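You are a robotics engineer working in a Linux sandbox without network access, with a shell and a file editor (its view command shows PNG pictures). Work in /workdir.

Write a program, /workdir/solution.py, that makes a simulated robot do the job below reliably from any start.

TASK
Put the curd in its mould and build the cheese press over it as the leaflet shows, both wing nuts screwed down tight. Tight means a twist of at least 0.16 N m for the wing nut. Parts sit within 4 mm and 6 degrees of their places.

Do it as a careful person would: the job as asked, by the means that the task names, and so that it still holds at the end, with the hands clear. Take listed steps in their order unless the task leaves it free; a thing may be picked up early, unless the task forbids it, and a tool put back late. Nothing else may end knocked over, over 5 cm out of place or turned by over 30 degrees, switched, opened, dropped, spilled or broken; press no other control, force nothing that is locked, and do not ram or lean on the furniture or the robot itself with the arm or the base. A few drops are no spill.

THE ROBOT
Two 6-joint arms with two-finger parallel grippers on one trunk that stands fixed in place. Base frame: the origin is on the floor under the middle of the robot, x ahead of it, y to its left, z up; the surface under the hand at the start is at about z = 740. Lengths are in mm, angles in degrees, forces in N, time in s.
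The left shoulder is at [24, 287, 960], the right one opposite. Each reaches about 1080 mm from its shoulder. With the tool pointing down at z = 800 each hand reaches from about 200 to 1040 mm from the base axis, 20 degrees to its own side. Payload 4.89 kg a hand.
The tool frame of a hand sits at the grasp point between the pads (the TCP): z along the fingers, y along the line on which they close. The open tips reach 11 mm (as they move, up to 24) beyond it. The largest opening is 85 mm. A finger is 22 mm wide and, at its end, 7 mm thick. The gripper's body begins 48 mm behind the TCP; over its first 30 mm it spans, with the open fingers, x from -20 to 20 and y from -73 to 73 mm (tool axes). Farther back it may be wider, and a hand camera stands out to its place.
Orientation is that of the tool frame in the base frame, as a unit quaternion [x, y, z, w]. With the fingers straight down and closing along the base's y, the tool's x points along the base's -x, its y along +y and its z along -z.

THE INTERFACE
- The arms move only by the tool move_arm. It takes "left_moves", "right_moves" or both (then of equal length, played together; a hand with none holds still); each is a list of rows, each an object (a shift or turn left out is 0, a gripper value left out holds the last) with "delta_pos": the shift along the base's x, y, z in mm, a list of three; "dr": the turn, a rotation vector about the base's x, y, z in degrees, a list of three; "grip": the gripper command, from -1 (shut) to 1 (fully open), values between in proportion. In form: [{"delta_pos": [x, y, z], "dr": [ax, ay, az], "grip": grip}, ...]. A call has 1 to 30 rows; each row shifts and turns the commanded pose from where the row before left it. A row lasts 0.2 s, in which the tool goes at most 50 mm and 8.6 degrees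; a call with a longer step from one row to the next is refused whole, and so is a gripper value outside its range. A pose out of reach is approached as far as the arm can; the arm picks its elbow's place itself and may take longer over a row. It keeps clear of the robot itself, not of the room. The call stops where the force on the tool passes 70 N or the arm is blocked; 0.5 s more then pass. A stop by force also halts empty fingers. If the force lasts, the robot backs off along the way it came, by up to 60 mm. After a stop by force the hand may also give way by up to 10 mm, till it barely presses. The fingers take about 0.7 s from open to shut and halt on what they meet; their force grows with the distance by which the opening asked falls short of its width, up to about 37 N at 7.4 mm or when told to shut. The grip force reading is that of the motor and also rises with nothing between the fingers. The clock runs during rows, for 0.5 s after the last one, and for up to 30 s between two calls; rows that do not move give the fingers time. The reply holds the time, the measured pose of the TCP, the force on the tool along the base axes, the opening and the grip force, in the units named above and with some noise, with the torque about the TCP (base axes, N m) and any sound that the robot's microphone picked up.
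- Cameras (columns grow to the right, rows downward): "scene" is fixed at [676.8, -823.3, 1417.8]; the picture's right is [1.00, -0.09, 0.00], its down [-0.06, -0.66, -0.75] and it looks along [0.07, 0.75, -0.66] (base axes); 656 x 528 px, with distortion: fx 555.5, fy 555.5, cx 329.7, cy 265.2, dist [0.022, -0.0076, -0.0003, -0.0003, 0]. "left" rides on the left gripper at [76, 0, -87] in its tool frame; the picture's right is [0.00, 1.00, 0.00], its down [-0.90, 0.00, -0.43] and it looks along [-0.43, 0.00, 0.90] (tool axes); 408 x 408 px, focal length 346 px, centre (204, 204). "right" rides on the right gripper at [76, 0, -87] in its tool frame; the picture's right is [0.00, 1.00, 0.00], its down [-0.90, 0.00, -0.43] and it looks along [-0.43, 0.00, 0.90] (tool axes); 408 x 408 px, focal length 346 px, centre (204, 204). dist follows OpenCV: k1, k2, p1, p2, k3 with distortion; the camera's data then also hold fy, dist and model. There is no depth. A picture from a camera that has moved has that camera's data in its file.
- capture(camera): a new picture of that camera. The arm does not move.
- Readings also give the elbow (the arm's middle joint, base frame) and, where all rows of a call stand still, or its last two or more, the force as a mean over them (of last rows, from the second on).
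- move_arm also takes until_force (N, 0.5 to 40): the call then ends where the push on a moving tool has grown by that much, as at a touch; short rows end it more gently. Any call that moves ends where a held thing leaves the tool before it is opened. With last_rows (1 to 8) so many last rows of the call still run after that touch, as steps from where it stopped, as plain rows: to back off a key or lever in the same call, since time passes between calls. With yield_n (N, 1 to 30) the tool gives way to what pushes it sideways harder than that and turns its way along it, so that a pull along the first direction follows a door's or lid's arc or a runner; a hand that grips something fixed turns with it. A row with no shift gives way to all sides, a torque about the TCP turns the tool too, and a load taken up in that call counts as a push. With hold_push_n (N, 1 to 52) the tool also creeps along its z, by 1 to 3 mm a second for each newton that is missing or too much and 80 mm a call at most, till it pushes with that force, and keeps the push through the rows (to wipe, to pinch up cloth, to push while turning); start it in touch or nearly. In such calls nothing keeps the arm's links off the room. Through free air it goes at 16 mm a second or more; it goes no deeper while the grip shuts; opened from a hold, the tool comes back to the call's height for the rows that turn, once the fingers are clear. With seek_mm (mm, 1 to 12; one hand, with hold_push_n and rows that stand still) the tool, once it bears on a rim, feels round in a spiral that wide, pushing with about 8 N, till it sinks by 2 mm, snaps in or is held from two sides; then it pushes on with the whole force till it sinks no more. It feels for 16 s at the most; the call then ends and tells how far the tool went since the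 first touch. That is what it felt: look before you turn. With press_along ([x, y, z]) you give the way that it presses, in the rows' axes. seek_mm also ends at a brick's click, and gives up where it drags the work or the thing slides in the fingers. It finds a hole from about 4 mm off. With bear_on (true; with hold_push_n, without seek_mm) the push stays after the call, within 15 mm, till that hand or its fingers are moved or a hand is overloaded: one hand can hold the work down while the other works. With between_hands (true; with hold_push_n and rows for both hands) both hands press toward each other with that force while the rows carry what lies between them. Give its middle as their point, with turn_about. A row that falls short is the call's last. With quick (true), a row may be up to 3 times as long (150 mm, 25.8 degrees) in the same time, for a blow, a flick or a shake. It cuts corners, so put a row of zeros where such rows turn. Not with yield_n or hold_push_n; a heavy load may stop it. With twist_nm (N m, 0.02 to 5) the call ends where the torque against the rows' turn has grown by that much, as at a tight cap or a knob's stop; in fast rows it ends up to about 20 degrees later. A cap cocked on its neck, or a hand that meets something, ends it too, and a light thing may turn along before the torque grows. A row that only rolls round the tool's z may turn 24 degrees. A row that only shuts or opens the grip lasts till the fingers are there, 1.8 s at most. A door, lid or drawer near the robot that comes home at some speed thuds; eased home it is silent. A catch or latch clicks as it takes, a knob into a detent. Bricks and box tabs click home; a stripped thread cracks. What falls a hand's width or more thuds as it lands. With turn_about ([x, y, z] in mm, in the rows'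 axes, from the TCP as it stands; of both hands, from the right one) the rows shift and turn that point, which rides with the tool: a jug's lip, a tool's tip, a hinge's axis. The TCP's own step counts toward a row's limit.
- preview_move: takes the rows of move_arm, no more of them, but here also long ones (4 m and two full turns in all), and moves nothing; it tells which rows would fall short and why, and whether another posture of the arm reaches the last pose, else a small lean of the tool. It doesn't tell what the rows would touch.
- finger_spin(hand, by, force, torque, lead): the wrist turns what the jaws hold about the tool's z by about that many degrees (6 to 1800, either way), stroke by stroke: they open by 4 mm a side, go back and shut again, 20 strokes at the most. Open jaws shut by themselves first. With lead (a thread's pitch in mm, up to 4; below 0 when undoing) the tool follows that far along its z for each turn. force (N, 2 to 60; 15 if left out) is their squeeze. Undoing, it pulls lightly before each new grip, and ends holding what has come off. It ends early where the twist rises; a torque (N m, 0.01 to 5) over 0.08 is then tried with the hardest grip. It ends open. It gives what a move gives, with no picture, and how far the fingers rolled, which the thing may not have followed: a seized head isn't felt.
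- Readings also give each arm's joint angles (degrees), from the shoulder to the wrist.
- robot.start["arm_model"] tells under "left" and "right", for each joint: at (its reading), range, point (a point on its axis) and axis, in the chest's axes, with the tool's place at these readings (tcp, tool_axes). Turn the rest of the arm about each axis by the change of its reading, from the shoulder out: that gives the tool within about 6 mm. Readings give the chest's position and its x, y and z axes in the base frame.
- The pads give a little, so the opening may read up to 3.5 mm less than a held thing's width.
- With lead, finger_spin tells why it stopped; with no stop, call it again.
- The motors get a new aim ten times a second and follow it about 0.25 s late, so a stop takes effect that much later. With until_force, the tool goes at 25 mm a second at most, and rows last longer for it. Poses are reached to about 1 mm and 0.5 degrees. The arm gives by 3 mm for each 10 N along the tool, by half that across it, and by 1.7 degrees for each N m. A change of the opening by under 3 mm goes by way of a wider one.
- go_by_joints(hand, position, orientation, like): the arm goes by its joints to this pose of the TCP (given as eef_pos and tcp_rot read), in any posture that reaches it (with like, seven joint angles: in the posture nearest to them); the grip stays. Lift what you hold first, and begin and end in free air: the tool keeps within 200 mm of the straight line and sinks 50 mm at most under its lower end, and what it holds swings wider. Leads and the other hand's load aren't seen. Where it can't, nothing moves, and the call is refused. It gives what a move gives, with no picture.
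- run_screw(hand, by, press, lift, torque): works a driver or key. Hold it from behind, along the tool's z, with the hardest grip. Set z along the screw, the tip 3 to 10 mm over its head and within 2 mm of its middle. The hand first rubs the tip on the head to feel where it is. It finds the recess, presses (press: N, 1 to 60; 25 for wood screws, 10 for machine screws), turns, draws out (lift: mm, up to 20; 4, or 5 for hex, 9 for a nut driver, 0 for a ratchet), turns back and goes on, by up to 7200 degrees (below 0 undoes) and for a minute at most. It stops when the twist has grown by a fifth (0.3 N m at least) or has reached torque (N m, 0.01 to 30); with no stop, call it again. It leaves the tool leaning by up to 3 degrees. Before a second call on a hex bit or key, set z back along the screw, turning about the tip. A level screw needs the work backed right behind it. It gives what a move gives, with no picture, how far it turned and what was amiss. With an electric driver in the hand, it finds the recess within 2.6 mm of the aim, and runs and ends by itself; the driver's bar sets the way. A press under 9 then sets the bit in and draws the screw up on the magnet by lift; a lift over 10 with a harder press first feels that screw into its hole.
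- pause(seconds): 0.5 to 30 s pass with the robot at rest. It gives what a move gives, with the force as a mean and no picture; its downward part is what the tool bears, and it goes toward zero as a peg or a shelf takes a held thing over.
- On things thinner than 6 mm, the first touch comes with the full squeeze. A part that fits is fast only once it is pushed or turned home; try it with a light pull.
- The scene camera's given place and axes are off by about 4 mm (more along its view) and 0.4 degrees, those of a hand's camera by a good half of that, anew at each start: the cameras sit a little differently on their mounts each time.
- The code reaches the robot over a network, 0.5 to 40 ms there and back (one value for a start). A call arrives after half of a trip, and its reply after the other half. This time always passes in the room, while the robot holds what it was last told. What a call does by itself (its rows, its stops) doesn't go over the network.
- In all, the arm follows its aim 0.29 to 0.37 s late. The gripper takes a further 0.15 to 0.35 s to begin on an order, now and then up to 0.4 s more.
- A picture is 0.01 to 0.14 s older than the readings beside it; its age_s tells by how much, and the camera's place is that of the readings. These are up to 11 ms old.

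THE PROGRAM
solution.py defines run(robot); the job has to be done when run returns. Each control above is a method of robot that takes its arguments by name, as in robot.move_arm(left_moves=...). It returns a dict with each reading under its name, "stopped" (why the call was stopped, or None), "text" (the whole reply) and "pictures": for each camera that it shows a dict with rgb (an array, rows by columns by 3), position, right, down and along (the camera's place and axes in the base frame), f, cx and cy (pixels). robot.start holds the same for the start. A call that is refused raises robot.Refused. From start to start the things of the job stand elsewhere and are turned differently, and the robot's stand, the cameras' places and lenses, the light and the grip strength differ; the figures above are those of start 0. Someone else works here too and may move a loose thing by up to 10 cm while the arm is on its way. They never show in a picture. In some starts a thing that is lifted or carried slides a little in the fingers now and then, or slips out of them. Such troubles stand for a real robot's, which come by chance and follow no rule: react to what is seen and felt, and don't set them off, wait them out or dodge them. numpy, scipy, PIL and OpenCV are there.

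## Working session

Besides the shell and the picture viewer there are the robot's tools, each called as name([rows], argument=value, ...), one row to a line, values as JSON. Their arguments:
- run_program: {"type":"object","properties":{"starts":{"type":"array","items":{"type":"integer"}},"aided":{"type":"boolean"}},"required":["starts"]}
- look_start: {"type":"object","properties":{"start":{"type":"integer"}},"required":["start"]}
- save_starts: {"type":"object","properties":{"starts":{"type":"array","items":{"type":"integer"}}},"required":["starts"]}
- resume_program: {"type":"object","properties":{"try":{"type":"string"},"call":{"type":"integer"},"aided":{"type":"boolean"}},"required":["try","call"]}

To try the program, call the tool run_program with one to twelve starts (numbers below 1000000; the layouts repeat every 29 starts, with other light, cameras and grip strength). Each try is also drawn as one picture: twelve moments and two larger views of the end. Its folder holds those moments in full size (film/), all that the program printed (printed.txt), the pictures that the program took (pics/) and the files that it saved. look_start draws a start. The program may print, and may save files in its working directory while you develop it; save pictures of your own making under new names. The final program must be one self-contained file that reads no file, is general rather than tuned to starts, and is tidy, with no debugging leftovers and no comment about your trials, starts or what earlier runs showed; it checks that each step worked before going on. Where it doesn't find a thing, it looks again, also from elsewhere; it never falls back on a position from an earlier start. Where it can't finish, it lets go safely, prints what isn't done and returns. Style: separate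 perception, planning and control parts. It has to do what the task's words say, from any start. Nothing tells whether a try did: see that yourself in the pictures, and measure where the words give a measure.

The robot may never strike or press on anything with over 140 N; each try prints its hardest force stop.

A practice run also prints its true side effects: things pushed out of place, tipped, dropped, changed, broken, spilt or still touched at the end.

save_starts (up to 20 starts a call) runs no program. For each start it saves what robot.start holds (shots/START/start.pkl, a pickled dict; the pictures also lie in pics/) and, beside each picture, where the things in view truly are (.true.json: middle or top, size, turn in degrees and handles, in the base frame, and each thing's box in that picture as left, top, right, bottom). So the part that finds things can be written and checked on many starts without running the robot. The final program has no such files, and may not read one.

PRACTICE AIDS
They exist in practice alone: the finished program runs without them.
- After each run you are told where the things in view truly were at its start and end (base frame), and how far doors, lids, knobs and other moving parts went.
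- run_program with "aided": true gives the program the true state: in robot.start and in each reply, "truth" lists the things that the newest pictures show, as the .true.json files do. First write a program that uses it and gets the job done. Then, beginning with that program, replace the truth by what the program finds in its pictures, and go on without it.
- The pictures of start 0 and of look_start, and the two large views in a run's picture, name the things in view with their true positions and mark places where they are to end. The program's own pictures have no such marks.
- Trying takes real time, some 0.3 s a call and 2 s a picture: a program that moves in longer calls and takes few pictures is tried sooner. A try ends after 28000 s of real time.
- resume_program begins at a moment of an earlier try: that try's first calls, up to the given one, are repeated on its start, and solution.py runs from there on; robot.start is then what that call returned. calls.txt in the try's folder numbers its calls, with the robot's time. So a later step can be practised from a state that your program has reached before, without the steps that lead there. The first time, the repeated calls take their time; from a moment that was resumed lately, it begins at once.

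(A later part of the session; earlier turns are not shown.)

```bash
cd /workdir && cat src/c_see.py src/c_tfind.py
```

```text
# ------------------------------------------------------------------------------------------------
# Perception
# ------------------------------------------------------------------------------------------------

# Each colour is a stretch in the plane of log(red / green) and log(blue / green), both taken
# relative to the table top, which cancels the light and the camera's colour cast.
COLOURS = {
    "table": ((0.0, 0.02), (-0.02, -0.12)),
    "grey": ((0.18, 0.2), (0.24, -0.05)),
    "cream": ((0.26, -0.16), (0.29, -0.36)),
    "pale wood": ((0.43, -0.2), (0.54, -0.35)),
    "dark wood": ((0.44, 0.0), (0.68, -0.36)),
    "brass": ((0.38, -0.46), (0.62, -1.15)),
    "red": ((0.95, 0.1), (2.2, 0.05)),
    "blue": ((-0.1, 0.5), (-0.5, 0.7)),
}


# How far a pose may stray in a fit: along its own axes and about them.
RESTING = np.array([20, 20, 0.01, 0.01, 0.01, 10])
UPRIGHT = np.array([5, 5, 3, 0.01, 0.01, 10])
SLIDING = np.array([0.01, 0.01, 6, 0.01, 0.01, 0.01])
SHIFTING = np.array([0.6, 0.03, 0.6, 0.3, 8, 0.3])
LOOSE = np.array([5.0, 5, 5, 10, 10, 10])
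MOUNTED = np.array([2.0, 2, 2, 0.3, 0.3, 0.3])


def lookup(image, uv):
    """The image's values at pixel positions of any shape."""
    flat = uv.reshape(-1, 2).astype(np.float32)
    rows = np.resize(flat, (-(-len(flat) // 1024), 1024, 2))
    values = cv2.remap(image, rows, None, cv2.INTER_LINEAR, borderMode=cv2.BORDER_REPLICATE)
    return values.reshape(-1, *image.shape[2:])[:len(flat)].reshape(*uv.shape[:-1], *image.shape[2:])


def blank(mask, uv):
    """Zeroes the mask within the hull of the pixels and a margin around it."""
    outline = cv2.convexHull(uv.round().astype(np.int32))
    cv2.fillConvexPoly(mask, outline, 0)
    cv2.polylines(mask, [outline], True, 0, 13)


class Camera:
    """What is learnt about a hand camera: its true mount on the tool and the colour of the table."""

    def __init__(self):
        self.mount = MOUNT
        self.table_colour = None

    def learn_colour(self, views):
        pixels = np.concatenate([view.rgb[view.clear > 0] for view in views])
        green = pixels[(pixels[:, 1] > 1.12 * pixels[:, 0]) & (pixels[:, 1] > 0.8 * pixels[:, 2])]
        self.table_colour = np.median(green[green[:, 1] >= np.percentile(green[:, 1], 25)], axis=0)


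class View:
    """One picture of a hand camera, with the tool's pose and opening when it was taken."""

    def __init__(self, picture, camera, tool, opening):
        self.rgb, self.camera, self.tool = picture["rgb"].astype(np.float32), camera, tool
        self.focal, self.centre = picture["f"], np.array([picture["cx"], picture["cy"]]) - 0.5
        self.clear = np.zeros(self.rgb.shape[:2], np.float32)
        self.clear[2:-2, 2:-2] = 1
        for piece in finger_pieces(opening):
            blank(self.clear, self.project(place(tool, piece)))
        red, green, blue = np.moveaxis(cv2.GaussianBlur(self.rgb, (0, 0), 0.7), -1, 0)
        self.texture = np.dstack([(red + green + blue) / 3, 1.5 * (red - green), 1.5 * (blue - green)])
        self._shares = None

    @property
    def eye(self):
        return self.tool @ self.camera.mount

    def project(self, points):
        local = place(inverse(self.eye), points)
        return local[..., :2] / np.maximum(local[..., 2:], 5) * self.focal + self.centre

    def shows(self, point, radius):
        """Whether some of a ball lies within the picture."""
        local = place(inverse(self.eye), point)
        return np.abs(local[:2]).max() < local[2] * self.centre[0] / self.focal + 1.2 * radius

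    def share(self, colour):
        """For each pixel, how surely it has this colour (0 to 1)."""
        if self._shares is None:
            smooth = cv2.GaussianBlur(self.rgb, (0, 0), 0.8)
            logs = np.log((smooth + 4) / (self.camera.table_colour + 4))
            chroma = logs[..., [0, 2]] - logs[..., 1:2]
            spread = 0.06 + 1.5 / (smooth.mean(axis=2) + 4)
            misses = []
            for a, b in np.array(list(COLOURS.values()), np.float32):
                along = np.clip((chroma - a) @ (b - a) / ((b - a) @ (b - a)), 0, 1)
                misses.append(np.sum((chroma - a - along[..., None] * (b - a)) ** 2, axis=2))
            odds = np.exp((np.min(misses, axis=0) - misses) / (2 * spread ** 2))
            self._shares = dict(zip(COLOURS, (odds / odds.sum(axis=0)).astype(np.float32)))
        return self._shares[colour]

    def across(self, points, tangents, outward):
        """Pixels of edge points, the edges' outward normals there, and pixels per mm along them."""
        uv = self.project(points)
        along = self.project(points + tangents) - uv
        normals = unit(along)[:, ::-1] * [1, -1]
        side = np.sum(normals * (self.project(points + outward) - uv), axis=1, keepdims=True)
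        return uv, np.where(side < 0, -normals, normals), np.linalg.norm(along, axis=1)

    def edges_near(self, uv, normals, span):
        """The offset and the strength of the likeliest edge across each point, within span."""
        steps = np.arange(-round(2 * span) - 2, round(2 * span) + 3) / 2
        lines = uv[:, None] + steps[:, None] * normals[:, None]
        aside = normals[:, None, ::-1] * [1, -1]
        profile = sum(lookup(self.texture, lines + k * aside) for k in (-1, 0, 1)) / 3
        change = np.linalg.norm(profile[:, 2:] - profile[:, :-2], axis=2)
        change /= profile[..., 0].mean(axis=1, keepdims=True) + 25
        before, here, after = change[:, :-2], change[:, 1:-1], change[:, 2:]
        peaks = np.where((here >= before) & (here > after), here, 0)
        best = np.argmax(np.sqrt(peaks) * np.exp(-0.7 * (steps[2:-2] / span) ** 2), axis=1)
        a, b, c = (values[np.arange(len(uv)), best] for values in (before, here, after))
        fraction = np.clip((a - c) / np.minimum(2 * (a - 2 * b + c), -1e-6), -0.5, 0.5)
        return steps[2:-2][best] + 0.5 * fraction, peaks[np.arange(len(uv)), best]


def visible_edges(thing, view, others=()):
    """Indices of the thing's edge samples that the view shows, and which are on the outline."""
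    solid, eye = thing.kind.solid, view.eye[:3, 3]
    outline, crease = solid.edges_seen(place(inverse(thing.pose), eye))
    shown = np.flatnonzero(outline | crease)
    if thing.kind is PADS:
        return shown[np.abs(solid.tangents[shown, 0]) < 0.5], None
    shown = shown[lookup(view.clear, view.project(place(thing.pose, solid.points[shown]))) > 0.9]
    ray = unit(thing.middle - eye)
    for other in [thing] + [other for other in others if other is not thing]:
        miss = np.linalg.norm(np.cross(other.middle - eye, ray))
        if len(shown) and miss < 1.3 * (solid.radius + other.kind.solid.radius):
            points = place(inverse(other.pose) @ thing.pose, solid.points[shown])
            shown = shown[~other.kind.solid.hides(points, place(inverse(other.pose), eye))]
    return shown, outline[shown]


def zoom(thing, view):
    """By how much to widen tolerances in pixels for a thing that is seen from close by."""
    distance = np.linalg.norm(thing.middle - view.eye[:3, 3])
    return 1.0 if thing.kind is PADS else max(1.0, 0.6 * view.focal / distance)


def measure_edges(thing, view, shown, span):
    """World points, pixels, normals, weights, offsets and strengths of the edges in a view."""
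    solid, attitude = thing.kind.solid, thing.pose[:3, :3]
    points = place(thing.pose, solid.points[shown])
    uv, normals, scale = view.across(points, solid.tangents[shown] @ attitude.T,
                                     solid.outward[shown] @ attitude.T)
    weights = np.minimum(solid.lengths[shown] * scale / 4, 1.5)
    return (points, uv, normals, weights) + view.edges_near(uv, normals, span)


def painted(solid):
    """Which edge samples have the kind's colour: all but those of the base's steel rods."""
    return solid.points[:, 2] < 80


def nudged(T, twist):
    """The pose T after a small shift and turn (radians), both in its own frame."""
    return T @ pose(Rotation.from_rotvec(twist[3:]).as_matrix(), twist[:3])


def fit(things, views, slack, others=(), spans=(7, 5, 4, 3, 2, 2), cameras=(), frame=None):
    """Moves the things till their edges lie on the pictures' edges, and grades the result.

    slack is how far each may stray along (mm) and about (degrees) its own axes, or those of the
    given frame. The mounts of the cameras that are named are corrected along with the poses.
    """
    axes = {thing: pose(position=thing.kind.solid.middle) if frame is None
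            else inverse(thing.pose) @ frame for thing in things}
    prior = np.ravel([[*slack[:5], 0.01 if thing.kind.round and frame is None else slack[5]]
                      for thing in things] + [MOUNTED] * len(cameras))
    prior = prior * np.resize([1, 1, 1] + [np.pi / 180] * 3, len(prior))
    strayed = np.zeros(len(prior))
    sights = [(thing, view) for thing, view in product(things, views)
              if view.shows(thing.middle, thing.kind.solid.radius)]
    sights += [(Thing(PADS, view.tool), view) for view in views if view.camera in cameras]
    for span in spans:
        lhs, rhs = np.diag(prior ** -2.0), -strayed * prior ** -2.0
        for thing, view in sights:
            shown, _ = visible_edges(thing, view, others)
            if len(shown) < 6:
                continue
            wide = span * zoom(thing, view)
            points, uv, normals, weights, offsets, strengths = measure_edges(thing, view, shown, wide)
            local = place(inverse(view.eye), points)
            pull = np.column_stack([normals * view.focal, np.sum(normals * (view.centre - uv), axis=1)])
            pull /= local[:, 2:]
            rows = np.zeros((len(shown), len(prior)))
            if thing in things:
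                own = pull @ view.eye[:3, :3].T @ (thing.pose @ axes[thing])[:3, :3]
                levers = place(inverse(axes[thing]), thing.kind.solid.points[shown])
                i = 6 * things.index(thing)
                rows[:, i:i + 6] = np.hstack([own, np.cross(levers, own)])
            if view.camera in cameras:
                j = 6 * (len(things) + cameras.index(view.camera))
                rows[:, j:j + 6] = -np.hstack([pull, np.cross(local, pull)])
            weights = weights * np.minimum(strengths / 0.12, 1) / (1 + (2.5 * offsets / wide) ** 2)
            weights *= (span / wide) ** 2
            lhs += rows.T @ (rows * weights[:, None])
            rhs += rows.T @ (offsets * weights)
        step = np.linalg.solve(lhs, rhs)
        strayed += step
        for thing, twist in zip(things, step.reshape(-1, 6)):
            thing.pose = nudged(thing.pose @ axes[thing], twist) @ inverse(axes[thing])
        for camera, twist in zip(cameras, step.reshape(-1, 6)[len(things):]):
            camera.mount = nudged(camera.mount, twist)
    for thing in things:
        thing.quality = grade(thing, views, others)


def grade(thing, views, others=()):
    """How well the pictures bear out the thing at its pose (0 to 1), by edges and by colour."""
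    edges, colours = np.array([0.0, 3.0]), np.array([0.0, 1.0])
    for view in views:
        shown, outline = visible_edges(thing, view, others)
        if len(shown) >= 6:
            wide = 2 * zoom(thing, view)
            _, uv, normals, weights, offsets, strengths = measure_edges(thing, view, shown, wide)
            found = np.minimum(strengths / 0.1, 1) * np.exp(-(offsets / (0.75 * wide)) ** 2)
            inside = lookup(view.share(thing.kind.colour), uv - 1.25 * wide * normals)
            outline = outline & painted(thing.kind.solid)[shown]
            edges += found @ weights, weights.sum()
            colours += inside @ (weights * outline), weights @ outline
    return edges[0] / edges[1] * min(1.0, colours[0] / colours[1] / 0.6)


def find_pads(view):
    """Shifts the camera's mount till the open pads are drawn on their picture."""
    pads = Thing(PADS, view.tool)
    shown, _ = visible_edges(pads, view)
    points, _, normals, *_ = measure_edges(pads, view, shown, 2)
    shifts = block(*[np.arange(-8, 8.1, 0.8)] * 3)
    uv = view.project(points - shifts[:, None])
    grey = np.log(view.texture[..., 0] + 20)
    contrast = np.abs(lookup(grey, uv + 1.5 * normals) - lookup(grey, uv - 1.5 * normals))
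    ends = np.abs(PADS.solid.tangents[shown, 1]) > 0.5
    best = shifts[np.argmax(np.minimum(contrast, 0.4) @ (1 + 2 * ends))]
    view.camera.mount = inverse(view.tool) @ shifted(view.eye, best)




CHANCE = np.random.default_rng(0)
CELL = 3.0
AREA = np.dstack(np.meshgrid(np.arange(380, 1250, CELL), np.arange(-720, 780, CELL), [TABLE],
                             indexing="ij"))


def colour_at(points, views, colour):
    """The mean share of the colour at the points' pixels, and how many views show each point."""
    total, count = 0.0, 0.0
    for view in views:
        uv = view.project(points)
        shown = lookup(view.clear, uv)
        total, count = total + shown * lookup(view.share(colour), uv), count + shown
    return total / np.maximum(count, 0.5), count


def footprint(corners, shape, origin):
    """The cells of a grid that lie under a convex piece."""
    cells = np.zeros(shape, np.uint8)
    outline = cv2.convexHull((16 * (corners[:, 1::-1] - origin[1::-1]) / CELL).round().astype(np.int32))
    return cv2.fillConvexPoly(cells, outline, 1, shift=4) > 0


def spot(kind, views, allowed, raised=0.0):
    """The upright poses where the views show most of the kind's colour and shape, best first."""
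    body = kind.solid.pieces[0]
    picture, _ = colour_at(AREA + UP * (raised + body[:, 2].max()), views, kind.colour)
    size = int(np.linalg.norm(body[:, :2], axis=1).max() / CELL) + 7
    yaws = np.arange(0, 180, 180 if kind.round or kind is NUT else 4)
    scores = []
    for yaw in yaws:
        inside = footprint(body @ spin(UP, yaw).T, (2 * size + 1,) * 2, -size * CELL * FLAT)
        distance = CELL * ndimage.distance_transform_edt(~inside)
        around = (distance > 6) & (distance < 18)
        stamp = inside / inside.sum() - around / around.sum()
        scores.append(cv2.filter2D(picture.astype(np.float32), -1, stamp))
    best, yaw = np.max(scores, axis=0) * allowed, yaws[np.argmax(scores, axis=0)]
    peaks = np.argwhere((best == ndimage.maximum_filter(best, 9)) & (best > 0.08))
    return [Thing(kind, pose(spin(UP, yaw[cell]), AREA[cell] + UP * raised), best[cell])
            for cell in sorted(map(tuple, peaks), key=lambda cell: -best[cell])]


def support(kind, attitudes, middles, view, width):
    """For many poses at once: how many of the edges the view bears out, less those it doesn't."""
    solid = kind.solid
    eyes = np.einsum("nji,nj->ni", attitudes, view.eye[:3, 3] - middles) + solid.middle
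    outline, crease = solid.edges_seen(eyes)
    used = painted(solid) & (np.arange(len(solid.points)) % 2 == 0)
    n, s = np.nonzero((outline | crease) & used)
    own = np.stack([solid.points - solid.middle, solid.tangents, solid.outward], axis=2)
    points, tangents, outward = np.moveaxis(attitudes[n] @ own[s], 2, 0)
    uv, normals, scale = view.across(points + middles[n], tangents, outward)
    inner, outer = uv - width * normals, uv + width * normals
    inside, outside = lookup(view.texture, inner), lookup(view.texture, outer)
    contrast = np.linalg.norm(inside - outside, axis=1) / (np.maximum(inside, outside)[:, 0] + 25)
    contrast = np.minimum(contrast / 0.35, 1)
    within, without = (lookup(view.share(kind.colour), side) for side in (inner, outer))
    merit = np.where(outline[n, s], (0.3 + within) * contrast + within * (1 - without) - 0.9,
                     0.5 * np.maximum(within, without) * contrast - 0.17)
    return np.bincount(n, merit * solid.lengths[s] * scale * lookup(view.clear, uv), len(middles))


def sift(kind, views, attitudes, middles, freedom, breadth):
    """Improves a crowd of guessed poses in rounds; gives the best few that differ, as Things."""
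    size = kind.solid.radius
    views = [view for view in views if view.shows(middles.mean(axis=0), size + 20)]
    for step, width in ((1.0, 4), (0.6, 3), (0.4, 2.5), (0.25, 2), (0.0, 2)):
        lowest = (attitudes[:, 2] @ (kind.solid.corners - kind.solid.middle).T).min(axis=1)
        middles[:, 2] = np.maximum(middles[:, 2], TABLE - 1 - lowest)
        merit = np.zeros(len(middles))
        for view, first in product(views, range(0, len(middles), 2000)):
            batch = slice(first, first + 2000)
            merit[batch] += support(kind, attitudes[batch], middles[batch], view, width)
        leaders, order = [], np.argsort(-merit)
        while len(order) and len(leaders) < breadth:
            leaders.append(order[0])
            alike = np.abs(np.einsum("nij,ij->nj", attitudes[order], attitudes[order[0]]))
            order = order[(alike[:, 2 * kind.round:].min(axis=1) < 0.98)
                          | (np.linalg.norm(middles[order] - middles[order[0]], axis=1) > size / 2)]
        chosen = np.repeat(leaders, 40)
        noise = CHANCE.normal(size=(len(chosen), 6)) * step * freedom
        noise[::40] = 0
        attitudes = Rotation.from_rotvec(noise[:, 3:] * 4.5 / size).as_matrix() @ attitudes[chosen]
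        middles = middles[chosen] + noise[:, :3] * (1.5 + size / 25)
    return [Thing(kind, pose(attitude, middle - attitude @ kind.solid.middle))
            for attitude, middle in zip(attitudes[::40], middles[::40])]


def locate(guess, views, others=()):
    """The upright pose near a rough guess that best explains the views."""
    reach = np.linspace(-1, 1, 15) * min(guess.kind.solid.radius, 20)
    middles = guess.middle + block(reach, reach, (0,))
    attitudes = np.repeat([guess.pose[:3, :3]], len(middles), axis=0)
    thing = sift(guess.kind, views, attitudes, middles, np.array([1, 1, 0, 0, 0, 1]), 2)[0]
    fit([thing], views, RESTING, others, spans=(4, 3, 2, 2))
    return thing


def relocate(base, riders, views, others):
    """The base after a push or a turn, partly hidden by the things that ride on it."""
    reach = np.arange(-100, 101, 10)
    crowd = block(reach, reach, range(-60, 61, 6))
    attitudes = np.array([spin(UP, yaw) for yaw in crowd[:, 2]]) @ base.pose[:3, :3]
    options = sift(BASE, views, attitudes, base.middle + crowd * FLAT, np.array([1, 1, 0, 0, 0, 1]), 6)
    for option in options:
        moved = [Thing(rider.kind, option.pose @ inverse(base.pose) @ rider.pose) for rider in riders]
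        fit([option], views, RESTING, moved + [other for other in others if other not in riders])
    return max(options, key=lambda option: option.quality)


def orient(kind, views, near, others=()):
    """The pose, however it lies, that best explains the views of a thing somewhere near a point."""
    reach = np.linspace(-1, 1, 25) * (25 + kind.solid.radius / 2)
    points = block(near[0] + reach, near[1] + reach, near[2] + reach / 1.5)
    points = points[points[:, 2] > TABLE + 2]
    share, count = colour_at(points, views, kind.colour)
    odds = (share * count) ** 8 + 1e-9
    middles = points[CHANCE.choice(len(points), 6000, p=odds / odds.sum())]
    attitudes = Rotation.random(len(middles), random_state=CHANCE).as_matrix()
    upright = Rotation.from_rotvec(np.outer(CHANCE.uniform(0, np.pi, 1000), UP)).as_matrix()
    things = sift(kind, views, attitudes, middles, np.ones(6), 40)[:16]
    things += sift(kind, views, upright, middles[:1000], np.array([1, 1, 1, 0.5, 0.5, 1]), 8)[:4]
    for thing in things:
        fit([thing], views, LOOSE, others, spans=(4, 3, 3, 2, 2))
        height = thing.corners[:, 2].min() - TABLE
        afloat = height > 4 and all(thing.gap(other, 4) >= 4 for other in others)
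        thing.quality -= 0.04 * max(0, -2.5 - height) + 0.15 * afloat
    return max(things, key=lambda thing: thing.quality)


def recognise(guess, views, others=()):
    """The pose of a thing that stands or lies near the guess; exactly upright if it is about so."""
    kind = guess.kind
    if kind is BASE:
        return locate(guess, views, others)
    thing = orient(kind, views, guess.middle, others)
    if kind.reversible and thing.tilt > 90:
        thing.pose = thing.flipped
    standing = [locate(guess, views, others)]
    if thing.tilt < 15:
        upright = Thing(kind, levelled(thing.pose, thing.middle))
        fit([upright], views, UPRIGHT, others, spans=(3, 2, 2))
        off = min(TABLE + LEVELS - upright.pose[2, 3], key=abs)
        if abs(off) < 3:
            upright.pose = shifted(upright.pose, off * UP)
            fit([upright], views, RESTING, others, spans=(2, 2))
        standing.append(upright)
    best = max(standing, key=lambda option: option.quality)
    return best if best.quality > thing.quality - 0.04 else thing


def levelled(T, about, leaving=0.0):
    """The pose T turned the shortest way till its z axis is upright, or as far off as is left."""
    axis = np.cross(T[:3, 2], UP) + 1e-6 * T[:3, 0]
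    return turned(T, spin(axis, max(0.0, angle(T[:3, 2], UP) - leaving)), about)


def footprint_holds(thing, point):
    """Whether a point is within a few mm of the thing as seen from above."""
    return thing.distance([[*point[:2], thing.pose[2, 3] + 3], [*point[:2], thing.middle[2]]], 8) < 8


class Bench:
    """What stands where: the table top, the things on it, and room left by whatever else is there.

    The maps are over the cells of AREA; inland and room are distances from the table's edge and
    from the fixtures, such as the leaflet, of which only the ground plan is known.
    """

    def __init__(self, views):
        green = [colour_at(AREA, [view], "table")[0] for view in views]
        self.bare = np.max(green, axis=0) > 0.5
        patches, _ = ndimage.label(ndimage.binary_opening(self.bare, iterations=3))
        largest = patches == np.argmax(np.bincount(patches.ravel())[1:]) + 1
        top = footprint(AREA[largest], largest.shape, AREA[0, 0])
        self.inland = CELL * ndimage.distance_transform_edt(top)
        self.room = np.full(top.shape, 1000.0)
        self.wall = AREA[top][:, 1].max() + 80  # a wall runs along the table's left end
        self.things = []
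        self.failed_grasps = []

    def all_of(self, kind):
        return [thing for thing in self.things if thing.kind is kind]

    def is_taken(self, guess):
        """Whether a known thing already accounts for the place of this one."""
        def inside(a, b):
            if a.kind.solid.mouth and a.kind.colour != b.kind.colour:
                return False
            body = a.kind.solid.planes[0]
            return (body[:, :3] @ place(inverse(a.pose), b.middle) + body[:, 3]).max() < 1

        return any(inside(thing, guess) or inside(guess, thing)
                   or (thing.kind is guess.kind and np.linalg.norm(thing.middle - guess.middle) < 15)
                   for thing in self.things if thing.kind is not PEG)

    def guesses(self, kind, views, raised=0.0):
        """Places on the table, within the arms' reach, that look like this kind of thing."""
        allowed = (self.inland > 6) & (self.room > 0) & (AREA[..., 0] < 1100)
        return spot(kind, views, allowed, raised)

    def fresh_guesses(self, kind, views):
        """Those guesses that no known thing of the same colour accounts for."""
        alike = [thing for thing in self.things if thing.kind.colour == kind.colour and kind is not BASE]
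        return [guess for guess in self.guesses(kind, views)
                if not any(footprint_holds(thing, guess.middle) for thing in alike)]

    def enter_standing(self, wanted, views):
        """Adds the best finds among things that stand upright, up to the wanted numbers."""
        finds = []
        for kind, count in wanted.items():
            if len(self.all_of(kind)) < count:
                guesses = self.guesses(kind, views, PEG_SHOULDER * (kind is WASHER))
                finds += [locate(guess, views) for guess in guesses[:3 + 2 * count]]
        for thing in sorted(finds, key=lambda thing: -thing.quality):
            needed = len(self.all_of(thing.kind)) < wanted[thing.kind]
            if needed and thing.quality > (0.62 if thing.kind is WASHER else 0.46) and not self.is_taken(thing):
                self.things.append(thing)

    def enter_fixtures(self, views):
        """Adds the board's pegs, and marks as fixtures all large things that have no name."""
        for board in self.all_of(BOARD):
            self.things += [Thing(PEG, pose(position=at)) for at in place(board.pose, PEG_PLACES)]
        shown = np.zeros(self.bare.shape, bool)
        for view in views:
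            unexplained = view.clear.copy()
            for thing in self.things:
                for piece in thing.kind.solid.pieces:
                    blank(unexplained, view.project(place(thing.pose, piece)))
            shown |= lookup(unexplained, view.project(AREA)) > 0.5
        odd = shown & ~self.bare & (self.inland > 0)
        cores = CELL * ndimage.distance_transform_edt(odd) > 21
        if cores.any():
            self.room = CELL * ndimage.distance_transform_edt(~cores) - 24

    def at(self, chart, points):
        """The values of one of the maps under these points."""
        cells = np.round((points[..., :2] - AREA[0, 0, :2]) / CELL).astype(int)
        return chart[tuple(np.moveaxis(np.clip(cells, 0, np.array(chart.shape) - 1), -1, 0))]

    def room_at(self, points):
        """How far points are from the wall and from the fixtures, which lean back and are not tall."""
        heights = points[:, 2] - TABLE
        room = self.at(self.room, points - 0.45 * heights[:, None] * X)
        return np.minimum(np.maximum(room, heights - 290), self.wall - points[:, 1])


def refit(thing, views, others):
    """A thing that should be about where it was, as the views show it."""
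    again = Thing(thing.kind, thing.pose)
    others = [other for other in others if other is not thing]
    fit([again], views, RESTING if thing.tilt < 0.5 else LOOSE / 10, others, spans=(6, 4, 3, 2, 2))
    return again


def shows_top(thing, view):
    """Whether the view has the colour of a round thing all over the middle of its top."""
    radius, _, height = thing.kind.solid.half
    top = place(thing.pose, lathe((0.2 * radius, 2 * height), (0.45 * radius, 2 * height)))
    return colour_at(top, [view], thing.kind.colour)[0].mean() > 0.33


def refit_held(thing, view, others):
    """The held thing as the view shows it: slid down between the pads, or clearly askew there."""
    others = [other for other in others if other is not thing]
    pads = view.tool @ pose(position=(0, 0, 16))
    options = []
    for slide in range(0, 16, 3):
        option = Thing(thing.kind, shifted(thing.pose, slide * view.tool[:3, 2]))
        fit([option], [view], SLIDING, others, spans=(4, 3, 2), frame=pads)
        option.quality -= 0.006 * slide
        options.append(option)
    slid = max(options, key=lambda option: option.quality)
    askew = Thing(thing.kind, slid.pose)
    fit([askew], [view], SHIFTING, others, frame=pads)
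    if askew.quality > slid.quality + 0.1 and np.linalg.norm(askew.corners - slid.corners, axis=1).max() > 4:
        return askew
    return Thing(thing.kind, slid.pose, max(slid.quality, askew.quality))
```

```bash
cd /workdir && cat src/d_plan.py src/e_arm.py
```

```text
# ------------------------------------------------------------------------------------------------
# Planning
# ------------------------------------------------------------------------------------------------

APPROACH = 45.0  # from how far back the hand comes straight in


class Linkage:
    """The geometry of one arm, in the posture that it starts in."""
    UPPER, FORE, OFFSET, WRIST, TOOL, GIRTH = 425.0, 392.0, 134.0, 100.0, 242.0, 47.0
    LOW = np.array([-165, -90, 10, -60, 15, -166.0])
    HIGH = np.array([165, 108, 158, 268, 165, 166.0])

    def __init__(self, shoulder):
        self.shoulder, self.side = shoulder, np.sign(shoulder[1])

    def joints(self, T):
        """The six joint angles for a pose of the tool; the elbow is straight if it is too far."""
        x, z = T[:3, 0], T[:3, 2]
        wrist = T[:3, 3] - self.TOOL * z - self.shoulder
        reach = np.sqrt(max(wrist[:2] @ wrist[:2] - self.OFFSET ** 2, 1))
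        swivel = bearing(wrist) + np.degrees(np.arctan2(self.side * self.OFFSET, reach))
        ahead, aside = heading(swivel), heading(swivel + 90)
        dip = np.arctan2(-z[2], z @ ahead)
        link = np.sin(dip) * ahead + np.cos(dip) * UP
        out, up = reach - self.WRIST * np.sin(dip), wrist[2] - self.WRIST * np.cos(dip)
        bend = (out ** 2 + up ** 2 - self.UPPER ** 2 - self.FORE ** 2) / (2 * self.UPPER * self.FORE)
        elbow = np.arccos(np.clip(bend, -1, 1))
        lift = np.arctan2(out, up) - np.arctan2(self.FORE * np.sin(elbow),
                                                self.UPPER + self.FORE * np.cos(elbow))
        swing = np.arccos(np.clip(-self.side * (z @ aside), -1, 1))
        roll = np.arctan2(self.side * (np.cross(link, x) @ z), -link @ x)
        angles = np.degrees([lift, elbow, lift + elbow + np.pi / 2 - dip, swing, roll])
        return np.array([-self.side * swivel, *angles])

    def reaches(self, T):
        q = self.joints(T)
        return bool(np.all((q > self.LOW) & (q < self.HIGH)))

    def turn_left(self, T):
        """How far the wrist can still turn clockwise."""
        return self.side * self.joints(T)[5] + self.HIGH[5]

    def drawn_in(self, T):
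        """The pose itself, or one as much nearer to the shoulder as it takes to reach it."""
        for _ in range(50):
            if self.joints(T)[2] > self.LOW[2]:
                break
            T = shifted(T, 4 * unit((self.shoulder - T[:3, 3]) * FLAT))
        return T

    def _axes(self, q):
        ahead, aside = heading(-self.side * q[0]), heading(90 - self.side * q[0])
        slopes = np.radians([q[1], q[1] + q[2], q[1] + q[2] - q[3] + 90, q[1] + q[2] - q[3] + 180])
        return -self.side * aside, np.outer(np.sin(slopes), ahead) + np.outer(np.cos(slopes), UP)

    def attitude(self, q):
        inward, (_, _, link, forward) = self._axes(q)
        z = np.sin(np.radians(q[4])) * forward + np.cos(np.radians(q[4])) * inward
        x = spin(-self.side * z, q[5]) @ -link
        return np.stack([x, np.cross(z, x), z], axis=1)

    def spine(self, T):
        """Points along the middle of the forearm and the wrist."""
        inward, (upper, fore, link, _) = self._axes(self.joints(T))
        legs = [self.shoulder + self.UPPER * upper, self.FORE * fore, self.OFFSET * inward,
                self.WRIST * link]
        bends = np.cumsum(legs, axis=0)
        return np.concatenate([np.linspace(a, b, 12) for a, b in zip(bends, bends[1:])])


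@dataclass(eq=False)
class Grip:
    """A place to pinch a part: its y is the closing line, its z the plain way in; depth is how
    far the finger tips best go past it."""
    frame: np.ndarray
    width: float
    depth: float


def grip(at, width, depth, attitude=down(0)):
    return Grip(pose(attitude, at), width, depth)


# The first grip of each kind is the one to build with; the others serve to lay it out afresh.
GRIPS = {
    BASE: [grip((ROD_X, 0, 200), 8, 14)],
    PAN: [grip((0, 47.3, 16), 4, 8, spin(X, -26.5) @ down(0))],
    MOULD: [grip((0, 0, 60), 69, 18)],
    CURD: [grip((0, 0, 43), 57, 10)],
    FOLLOWER: [grip((0, 0, 24), 14, 9), grip((0, 0, 6), 59, 6)],
    PUSHER: [grip((0, 0, 23), 46, 12)],
    BAR: [grip((-8, 0, 9), 32, 7), grip((50, 0, 9), 32, 7), grip((-50, 0, 9), 32, 7)],
    SPRING: [grip((0, 0, 18), 17.5, 10)],
    WASHER: [grip((0, 0, 3), 25, 4)],
    NUT: [grip((0, 0, 7), 16, 5.5), grip((0, 0, 18), 42, 8, down(90)), grip((16, 0, 17), 3.6, 4)],
}

# A nut on its rod isn't squeezed, for an off-centre grip would rock the press. The pads stand
# loosely beside the hub, and their edges take the wings along after a lag.
CRANK_HOLD, CRANK_OPENING, CRANK_LAG = pose(down(0), (0, 0, 27)), 21.0, 37.0
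WINGS_CLEAR = 54.0  # the opening at which the hand turns freely round the wings


@dataclass(eq=False)
class Grasp:
    """start is the part's pose, chosen among those that look alike; hold is the tool's pose in it."""
    link: Linkage
    start: np.ndarray
    hold: np.ndarray
    width: float
    opening: float


def cheapest(options, extra_cost):
    """Of (cost, option) pairs, the one that is cheapest with its extra cost added, or None."""
    best = None
    for cost, option in sorted(options, key=lambda pair: pair[0]):
        if best and cost >= best[0]:
            break
        cost += extra_cost(option)
        if cost < (best[0] if best else np.inf):
            best = cost, option
    return best


def lowest(tool, opening):
    return (hand(round(opening)).solid.corners @ tool[2, :3]).min() + tool[2, 3]


def gaps(bench, link, tool, opening, ignored=(), load=None, limit=12.0):
    """The air that the arm, the hand and its load leave to each obstacle, up to a limit."""
    movers = [Thing(hand(round(opening)), tool)] + ([load] if load else [])
    spine = link.spine(tool)
    found = [min(thing.distance(spine, link.GIRTH + limit) - link.GIRTH,
                 *(mover.gap(thing, limit) for mover in movers))
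             for thing in bench.things if thing not in ignored]
    found += [bench.room_at(np.concatenate([mover.corners for mover in movers])).min(),
              bench.room_at(spine).min() - link.GIRTH, spine[:, 2].min() - link.GIRTH - TABLE - 15]
    return np.minimum(found, limit)


def crowding(bench, link, tool, width, opening, ignored):
    """What it costs to come in to this pose open and to close there; infinite if it can't be."""
    if not (link.reaches(tool) and link.reaches(backed(tool, APPROACH))):
        return np.inf
    least = np.inf
    for back, wide in ((0, opening), (0, width), (APPROACH / 2, opening), (APPROACH, opening)):
        least = np.minimum(least, gaps(bench, link, backed(tool, back), wide, ignored))
        if least.min() < 0.8:
            return np.inf
    q = link.joints(tool)
    return 9 * np.sum((1 - least / 12) ** 3) + abs(q[5]) / 120 + max(0, 30 - q[2]) / 20


def holds(thing, plain):
    """The (cost, start, hold, width) of ways to pinch a thing; plain ones are those to build with."""
    kind = thing.kind
    ends = [thing.pose, thing.flipped] if kind.reversible and thing.tilt > 45 else [thing.pose]
    starts = [end @ pose(spin(UP, yaw)) for end in ends
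              for yaw in range(0, 360, 15 if kind.round else 180)]
    leans = [(roll, pose(spin(Y, pitch) @ spin(X, roll)))
             for pitch in ((0,) if plain else range(0, 360, 10))
             for roll in ((0,) if plain or kind.round else (0, -9, 9, -17, 17))]
    grips = enumerate(GRIPS[kind][:1] if plain else GRIPS[kind])
    for (rank, pinch), start, (roll, lean) in product(grips, starts, leans):
        frame = start @ pinch.frame @ lean
        slant, skew, steep = frame[2, :3] * [1, 1, -1]
        if steep < 0.5 or abs(skew) > 0.46:
            continue
        touches = place(start @ pinch.frame, np.outer([1, -1], Y) * pinch.width / 2)
        tip, height = tip_reach(pinch.width), touches[:, 2].min() - TABLE - 0.6
        off_table = np.sign(slant) * max(0, 11 - height / (abs(slant) + steep)) * (abs(slant) > 0.15)
        for shy, dodge in product((0, 3, 6), (0,) if plain else (0, -6, 6)):
            tool = frame @ pose(position=(off_table + dodge, 0, pinch.depth - tip))
            tool = backed(tool, shy + max(0, TABLE + 0.6 - lowest(tool, pinch.width)) / steep)
            cover = min(tip - place(inverse(tool), touches)[:, 2].max(), 11 - abs(off_table + dodge))
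            if cover > 0.6:
                cost = (np.degrees(np.arccos(min(steep, 1))) / 12 + abs(roll) / 5 + 1.5 * rank
                        + 0.7 * shy + 0.3 * abs(dodge) + 0.8 * max(0, 4 - cover))
                yield cost, start, inverse(start) @ tool, pinch.width


def rough_holds(thing):
    """Holds from above across whatever comes between the pads; the thing may shift in them."""
    for yaw, dodge in product(range(0, 360, 15), (0, -6, 6)):
        frame = pose(down(yaw), thing.middle) @ pose(position=(dodge, 0, 0))
        points = place(inverse(frame) @ thing.pose, thing.kind.solid.points)
        across = points[np.abs(points[:, 0]) < 11, 1]
        width, depth = np.ptp(across), min(6, thing.middle[2] - TABLE - 1)
        if width < 72:
            tool = frame @ pose(position=(0, across.min() + width / 2, depth - tip_reach(width)))
            yield 14 + 0.3 * abs(dodge) + width / 8, thing.pose, inverse(thing.pose) @ tool, width


def grasps(links, options):
    """Each way to pinch a thing with each arm, the fingers opened wide or just enough."""
    for (cost, start, hold, width), link, spare in product(options, links, (19, 10)):
        cost += 2.5 * (spare < 19) + apart(start[:3, 3], link.shoulder) / 400
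        yield cost, Grasp(link, start, hold, width, min(width + spare, WIDE_OPEN))


def picking_cost(bench, thing, grasp):
    tool = grasp.start @ grasp.hold
    if lowest(tool, grasp.opening) < TABLE + 0.3 or not grasp.link.reaches(tool):
        return np.inf
    if thing.kind is not PAN and Thing(hand(round(grasp.width + 6)), tool).gap(thing, 3) < 0.3:
        return np.inf
    failures = sum(np.linalg.norm(tool[:3, 3] - failed[:3, 3]) < 6
                   and np.abs(tool - failed)[:3, :3].max() < 0.3 for failed in bench.failed_grasps)
    if failures > 1:
        return np.inf
    return 8 * failures + crowding(bench, grasp.link, tool, grasp.width, grasp.opening, [thing])


def seatings(bench, link, seat, target, hold, ignored):
    """The cost and the yaw with which this arm best brings a part to its seat, or None."""
    width = GRIPS[seat.kind][0].width
    options = []
    for yaw in range(0, 360, 180 if seat.kind is BAR else 10):
        tool = target @ pose(spin(UP, yaw)) @ hold
        if link.reaches(shifted(tool, UP * (seat.entry - seat.level + 25))):
            options.append((abs(link.turn_left(tool) - 315) / 10 * (seat.kind is NUT), yaw))
    return cheapest(options, lambda yaw: crowding(
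        bench, link, target @ pose(spin(UP, yaw)) @ hold, width, width + 10, ignored))


def builders(bench, links, seat, target, ignored):
    """The arms that can bring a part to this seat, each with what that costs."""
    pinch = GRIPS[seat.kind][0]
    hold = backed(pinch.frame, tip_reach(pinch.width) - pinch.depth)
    found = {link: seatings(bench, link, seat, target, hold, ignored) for link in links}
    return {link: best[0] for link, best in found.items() if best}


def plan_plain_grasp(bench, able, thing):
    """The cost and the grasp with which a thing can go straight to its seat, or None."""
    if thing.tilt > 0.5:
        return None
    options = [(cost + able[grasp.link], grasp) for cost, grasp in grasps(able, holds(thing, True))]
    return cheapest(options, lambda grasp: picking_cost(bench, thing, grasp))


def plan_stroke(link, nut):
    """The pose astride a nut's wings that leaves the wrist most room to turn it."""
    tools = [nut.pose @ pose(spin(UP, yaw)) @ CRANK_HOLD for yaw in (0, 180)]
    return max(tools, key=lambda tool: link.turn_left(tool) * link.reaches(tool))


def plan_cranking_arm(bench, links, nut, ignored):
    """The arm that best reaches a nut on its rod, or None."""
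    options = [(apart(nut.middle, link.shoulder) / 100, link) for link in links]
    best = cheapest(options, lambda link: crowding(
        bench, link, plan_stroke(link, nut), CRANK_OPENING, WINGS_CLEAR, ignored))


def burdens(thing, loose):
    """The smaller parts that lie on a thing or lean against it."""
    return [other for other in loose
            if other.kind.solid.radius < 0.7 * thing.kind.solid.radius and other.gap(thing, 3) < 3]


def laid_out(thing, start, hold, width, opening):
    """The most upright pose on the table that the hand can give a thing with this hold."""
    for leaving in (0, 10, 20, 30, 45, 60, 75, 90, 180):
        rest = Thing(thing.kind, levelled(start, start[:3, 3], leaving))
        rest.pose = shifted(rest.pose, UP * (TABLE - rest.corners[:, 2].min()))
        tool = rest.pose @ hold
        if tool[2, 2] < -0.45 and min(lowest(tool, width), lowest(tool, opening)) > TABLE - 1.2:
            return rest
    return None


def free_places(bench, thing, links, avoided):
    """The (cost, point) of open places on the table that the arms reach with ease."""
    taken = (bench.room <= 0) | (bench.inland < 25)
    for other in [other for other in bench.things if other is not thing] + list(avoided):
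        taken |= footprint(other.corners, taken.shape, AREA[0, 0])
    space = CELL * ndimage.distance_transform_edt(~taken) - thing.kind.solid.half[:2].min()
    cost = np.maximum(0, 75 - space) / 8 + apart(AREA, thing.middle) / 120
    for link in links:
        far = apart(AREA, link.shoulder)
        cost += np.maximum(0, np.abs(far - 640) - 170) / 25 + np.maximum(0, far - 885) / 3
    cost[space < 14] = np.inf
    for _ in range(10):
        cell = np.unravel_index(np.argmin(cost), cost.shape)
        if np.isfinite(cost[cell]):
            yield cost[cell], AREA[cell]
            cost[apart(AREA, AREA[cell]) < 40] = np.inf


def plan_rest(bench, thing, grasp, builder, avoided=()):
    """A pose on open table to which the grasp can bring the thing, handy for the builder, or None."""
    rest = laid_out(thing, grasp.start, grasp.hold, grasp.width, grasp.opening)
    if rest is None:
        return None
    options = []
    for cost, point in free_places(bench, thing, {grasp.link, builder}, avoided):
        cost += 25 * (plan_plain_grasp(bench, {builder: 0}, Thing(thing.kind, pose(position=point))) is None)
        moved = shifted(rest.pose, (point - rest.middle) * FLAT)
        options += [(cost + abs(yaw) / 150, turned(moved, spin(UP, yaw), point))
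                    for yaw in range(-180, 180, 20)]

    def extra_cost(goal):
        there = Thing(thing.kind, goal)
        if not grasp.link.reaches(goal @ grasp.hold) or bench.at(bench.inland, there.corners).min() < 12:
            return np.inf
        air = min(there.gap(other, 30) for other in bench.things + list(avoided) if other is not thing)
        if min(air, bench.room_at(there.corners).min()) < 12:
            return np.inf
        return (30 - air) / 6 + crowding(bench, grasp.link, goal @ grasp.hold, grasp.width,
                                         grasp.opening, [thing])

    best = cheapest(options, extra_cost)


def plan_laying_out(bench, links, thing, builder, avoided=()):
    """A grasp and a goal that leave the thing in the open and as upright as can be, or None."""
    options = []
    for cost, start, hold, width in [*holds(thing, False), *rough_holds(thing)]:
        rest = laid_out(thing, start, hold, width, min(width + 19, WIDE_OPEN))
        if rest:
            lean = angle((rest.pose @ hold)[:3, 2], -UP)
            options.append((cost + lean / 25 + rest.tilt / 7 + 14 * (rest.tilt > 25), start, hold, width))
    options = [(cost + 2 * (grasp.link is not builder), grasp) for cost, grasp in grasps(links, options)]
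    for _ in range(6):
        best = cheapest(options, lambda grasp: picking_cost(bench, thing, grasp))
        if best is None:
            return None
        grasp = best[1]
        goal = plan_rest(bench, thing, grasp, builder, avoided)
        if goal is not None:
            return grasp, goal
        options = [(cost, other) for cost, other in options if other.link is not grasp.link
                   or angle(other.hold[:3, 2], grasp.hold[:3, 2]) > 5]
    return None


def plan_views(bench, link, thing):
    """Up to three poses of the tool from which its camera sees the thing from well-spread sides."""
    options = []
    for yaw, lean, further in product(range(0, 360, 20), (0, 15, 30), (0, 60, 140)):
        attitude = down(yaw) @ spin(Y, -lean)
        sight = attitude @ MOUNT[:3, 2]
        eye = thing.middle - sight * (150 + thing.kind.solid.radius + further)
        tool = pose(attitude, eye - attitude @ MOUNT[:3, 3])
        if link.reaches(tool) and lowest(tool, WIDE_OPEN) > thing.corners[:, 2].max() + 38:
            options.append((lean / 8 + further / 30 + abs(link.joints(tool)[5]) / 60, tool))

    def extra_cost(tool):
        eye = (tool @ MOUNT)[:3, 3]
        top = thing.middle + UP * thing.kind.solid.half[2]
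        hidden = any(other.kind.solid.hides(place(inverse(other.pose), [top]),
                                            place(inverse(other.pose), eye))[0]
                     for other in bench.things if other is not thing)
        if gaps(bench, link, tool, WIDE_OPEN, limit=20).min() < 20:
            return np.inf
        return 8 * hidden

    chosen = []
    for _ in range(3):
        sights = [(tool @ MOUNT)[:3, 2] for tool in chosen]
        nearness = [max([0] + [40 - angle((tool @ MOUNT)[:3, 2], sight) for sight in sights])
                    for _, tool in options]
        best = cheapest([(cost + near / 3, tool) for (cost, tool), near in zip(options, nearness)
                         if near < 30], extra_cost)
        chosen += [best[1]] if best else []
    return sorted(chosen, key=lambda tool: link.joints(tool)[5])


def plan_calibration(link, base):
    """Poses over the base that turn the camera to three sides of it."""
    sides = [down(yaw - 20 * link.side) for yaw in (-110, 0, 110)]
    return [pose(side, base.middle * FLAT + back * side[:, 0] + UP * (TABLE + height))
            for side, back, height in zip(sides, (50, 30, 20), (300, 265, 265))]


def plan_lookouts(bench, link, point):
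    """Poses from which the camera overlooks the table around a point, from three sides."""
    point = np.minimum(point, [np.inf, bench.wall - 240, np.inf])
    sides = [down(bearing(point - link.shoulder) + yaw) for yaw in (-60, 0, 60)]
    return [pose(side, point * FLAT + 70 * side[:, 0] + UP * (TABLE + 290)) for side in sides]


def plan_high_route(link, start, goal):
    """A route above all that can stand on the table, for when the map isn't to be trusted."""
    height = max(start[2, 3], goal[2, 3], TABLE + 290)
    return [link.drawn_in(shifted(T, UP * height)) for T in ground_track(link, start, goal)] + [goal]


def ground_track(link, start, goal):
    """Poses at no height on the straight way from start to goal, turned as the wrist turns best."""
    first, last = link.joints(start), link.joints(goal)
    turn = np.linalg.norm(turn_between(start[:3, :3], goal[:3, :3]))
    count = int(max(apart(start[:3, 3], goal[:3, 3]) / 30, max(abs(last[5] - first[5]) - 30, turn) / 8)) + 2
    return [pose(link.attitude(q), at * FLAT) for q, at in
            zip(np.linspace(first, last, count), np.linspace(start[:3, 3], goal[:3, 3], count))]


def plan_route(bench, link, start, goal, opening, floor, load=None):
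    """Poses that lead straight up, across no higher than the way demands, and down to the goal."""
    line = ground_track(link, start, goal)

    def is_clear(tool):
        carried = load and Thing(load.kind, tool @ inverse(start) @ load.pose)
        if min(lowest(tool, opening), carried.corners[:, 2].min() if load else np.inf) < floor:
            return False
        return gaps(bench, link, tool, opening, [load], carried, 22).min() >= 22

    heights = []
    for T in line:
        height = max(min(start[2, 3], goal[2, 3]), heights[-1] - 30 if heights else start[2, 3])
        while height < TABLE + 380 and not is_clear(link.drawn_in(shifted(T, UP * height))):
            height += 10
        heights.append(height)
    heights[-1] = max(heights[-1], goal[2, 3])
    steps = np.abs(np.subtract.outer(*[np.arange(len(line))] * 2))
    heights = np.max(heights - 30 * np.maximum(steps - 1, 0), axis=1)
    return [link.drawn_in(shifted(T, UP * height)) for T, height in zip(line, heights)] + [goal]


def sweep_of(base, shift):
    return [Thing(BASE, shifted(base.pose, share * shift)) for share in (0.3, 0.65, 1)]


def plan_drag(bench, links, base, loose):
    """The least shift of the base that brings both rods within reach, and the parts in its way."""
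    tops = place(base.pose, block((-ROD_X, 0, ROD_X), (0,), (ROD_TOP + 75,)))
    shifts = [length * heading(way) for length in range(10, 160, 10) for way in range(0, 360, 15)]
    options = [(np.linalg.norm(shift), shift) for shift in [np.zeros(3)] + shifts
               if all(any(link.reaches(pose(down(0), top + shift)) for link in links) for top in tops)]

    def in_the_way(shift):
        sweep = sweep_of(base, shift)
        return [thing for thing in bench.things if thing is not base and shift.any()
                and min(thing.gap(ghost, 20) for ghost in sweep) < min(20, thing.gap(base, 20) - 1)]

    def extra_cost(shift):
        there = Thing(BASE, shifted(base.pose, shift))
        fixed = [thing.gap(there, 20) for thing in in_the_way(shift) if thing not in loose]
        if shift.any() and min(fixed + [bench.at(bench.inland, there.corners).min()]) < 10:
            return np.inf
        return 30 * len(in_the_way(shift))

    best = cheapest(options, extra_cost)
    return best and (best[1], in_the_way(best[1]))


# ------------------------------------------------------------------------------------------------
# Control
# ------------------------------------------------------------------------------------------------

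LIGHT, FIRM = 3.0, 6.0  # the forces at which a feeling move ends


class Mishap(Exception):
    """A step has gone wrong; it can be tried again after a fresh look."""


class Stuck(Exception):
    """The job cannot go on."""


def rows_between(start, goal, step):
    shift, turn = goal[:3, 3] - start[:3, 3], turn_between(start[:3, :3], goal[:3, :3])
    count = int(max(np.linalg.norm(shift) / step, np.linalg.norm(turn) / 8.3)) + 1
    return [{"delta_pos": list(shift / count), "dr": list(turn / count)}] * count


def grip_row(opening):
    return {"grip": 2 * opening / WIDE_OPEN - 1}


class Arm:
    """One arm with its gripper and its camera; load is the thing that it carries, by the grasp."""

    def __init__(self, robot, side):
        start = robot.start
        self.robot, self.side, self.camera = robot, side, Camera()
        self.link = Linkage(np.add(start["chest position"], start["arm_model"][side]["point"][0]))
        self.load = self.grasp = None
        self.read(start)

    def read(self, reply):
        attitude = Rotation.from_quat(reply[f"{self.side}_tcp_rot"]).as_matrix()
        self.tool = pose(attitude, reply[f"{self.side}_eef_pos"])
        self.opening = reply[f"{self.side}_opening"]
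        self.twist = -np.dot(reply[f"{self.side}_moment"], attitude[:, 2])
        if self.load:
            self.load.pose = self.tool @ inverse(self.grasp.hold)

    def pause(self, seconds=0.5):
        self.read(self.robot.pause(seconds=seconds))

    def look(self):
        self.pause()
        picture = self.robot.capture(camera=self.side)["pictures"][self.side]
        return View(picture, self.camera, self.tool, self.opening)

    def is_pinching(self, width):
        return max(1.5, width - 5) < self.opening < width + 5

    def play(self, rows, **options):
        """Plays rows of moves, and tells whether the robot stopped them early."""
        for first in range(0, len(rows), 30):
            reply = self.robot.move_arm(**{f"{self.side}_moves": rows[first:first + 30]}, **options)
            self.read(reply)
            if reply["stopped"] and self.load:
                self.pause(1)
            if self.load and self.opening < max(1.5, self.grasp.width - 12):
                raise Mishap(f"The {self.load.kind.name} has slipped from the fingers")
            if reply["stopped"]:
                return True
        return False

    def follow(self, route, opening=None):
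        """Goes through free air: up to the route's first pose, across, and down to its last."""
        legs = [rows_between(a, b, 40) for a, b in zip([self.tool] + route, route)]
        corner = {} if opening is None else grip_row(opening)
        stopped = self.play(legs[0] + [corner] + sum(legs[1:-1], []) + [{}] + legs[-1] * (len(legs) > 1))
        if stopped or np.linalg.norm(self.tool[:3, 3] - route[-1][:3, 3]) > 15:
            raise Mishap(f"The {self.side} arm was held up on its way")

    def feel(self, goal, force):
        """Goes slowly to the goal, and tells whether it has touched something before that."""
        return self.play(rows_between(self.tool, goal, 4), until_force=force)

    def settle(self, goal, within):
        """Corrects the last small error, which matters most across the vertical."""
        for _ in range(7):
            shift = goal[:3, 3] - self.tool[:3, 3]
            turn = turn_between(self.tool[:3, :3], goal[:3, :3])
            if max(np.linalg.norm(shift * [1, 1, 0.5]), np.linalg.norm(turn * [0.6, 0.6, 1.3])) < within:
                return
            if self.play(rows_between(np.eye(4), pose(spin(turn, 0.7 * np.linalg.norm(turn)), 0.7 * shift), 4)):
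                raise Mishap(f"The {self.side} arm has met something")

    def open_to(self, opening):
        self.load = None
        self.play([grip_row(opening)])

    def back_off(self):
        """Draws the open fingers back the way that they came in."""
        self.play(rows_between(self.tool, self.link.drawn_in(backed(self.tool, APPROACH)), 12))

    def seek(self):
        """Feels round for the hole under what it holds, and lets it sink in."""
        self.play([{}] * 3, hold_push_n=2, seek_mm=3)

    def roll(self, degrees, step, **options):
        """Turns the hand clockwise about the vertical, and tells whether the robot stopped it early."""
        count = int(abs(degrees) / step) + 1
        return self.play([{"dr": [0, 0, -degrees / count]}] * count, **options)

    def mean_twist(self):
        """The torque with which the hand bears clockwise on what it holds."""
        twists = []
        for _ in range(3):
            self.pause()
            twists.append(self.twist)
        return np.mean(twists)
```

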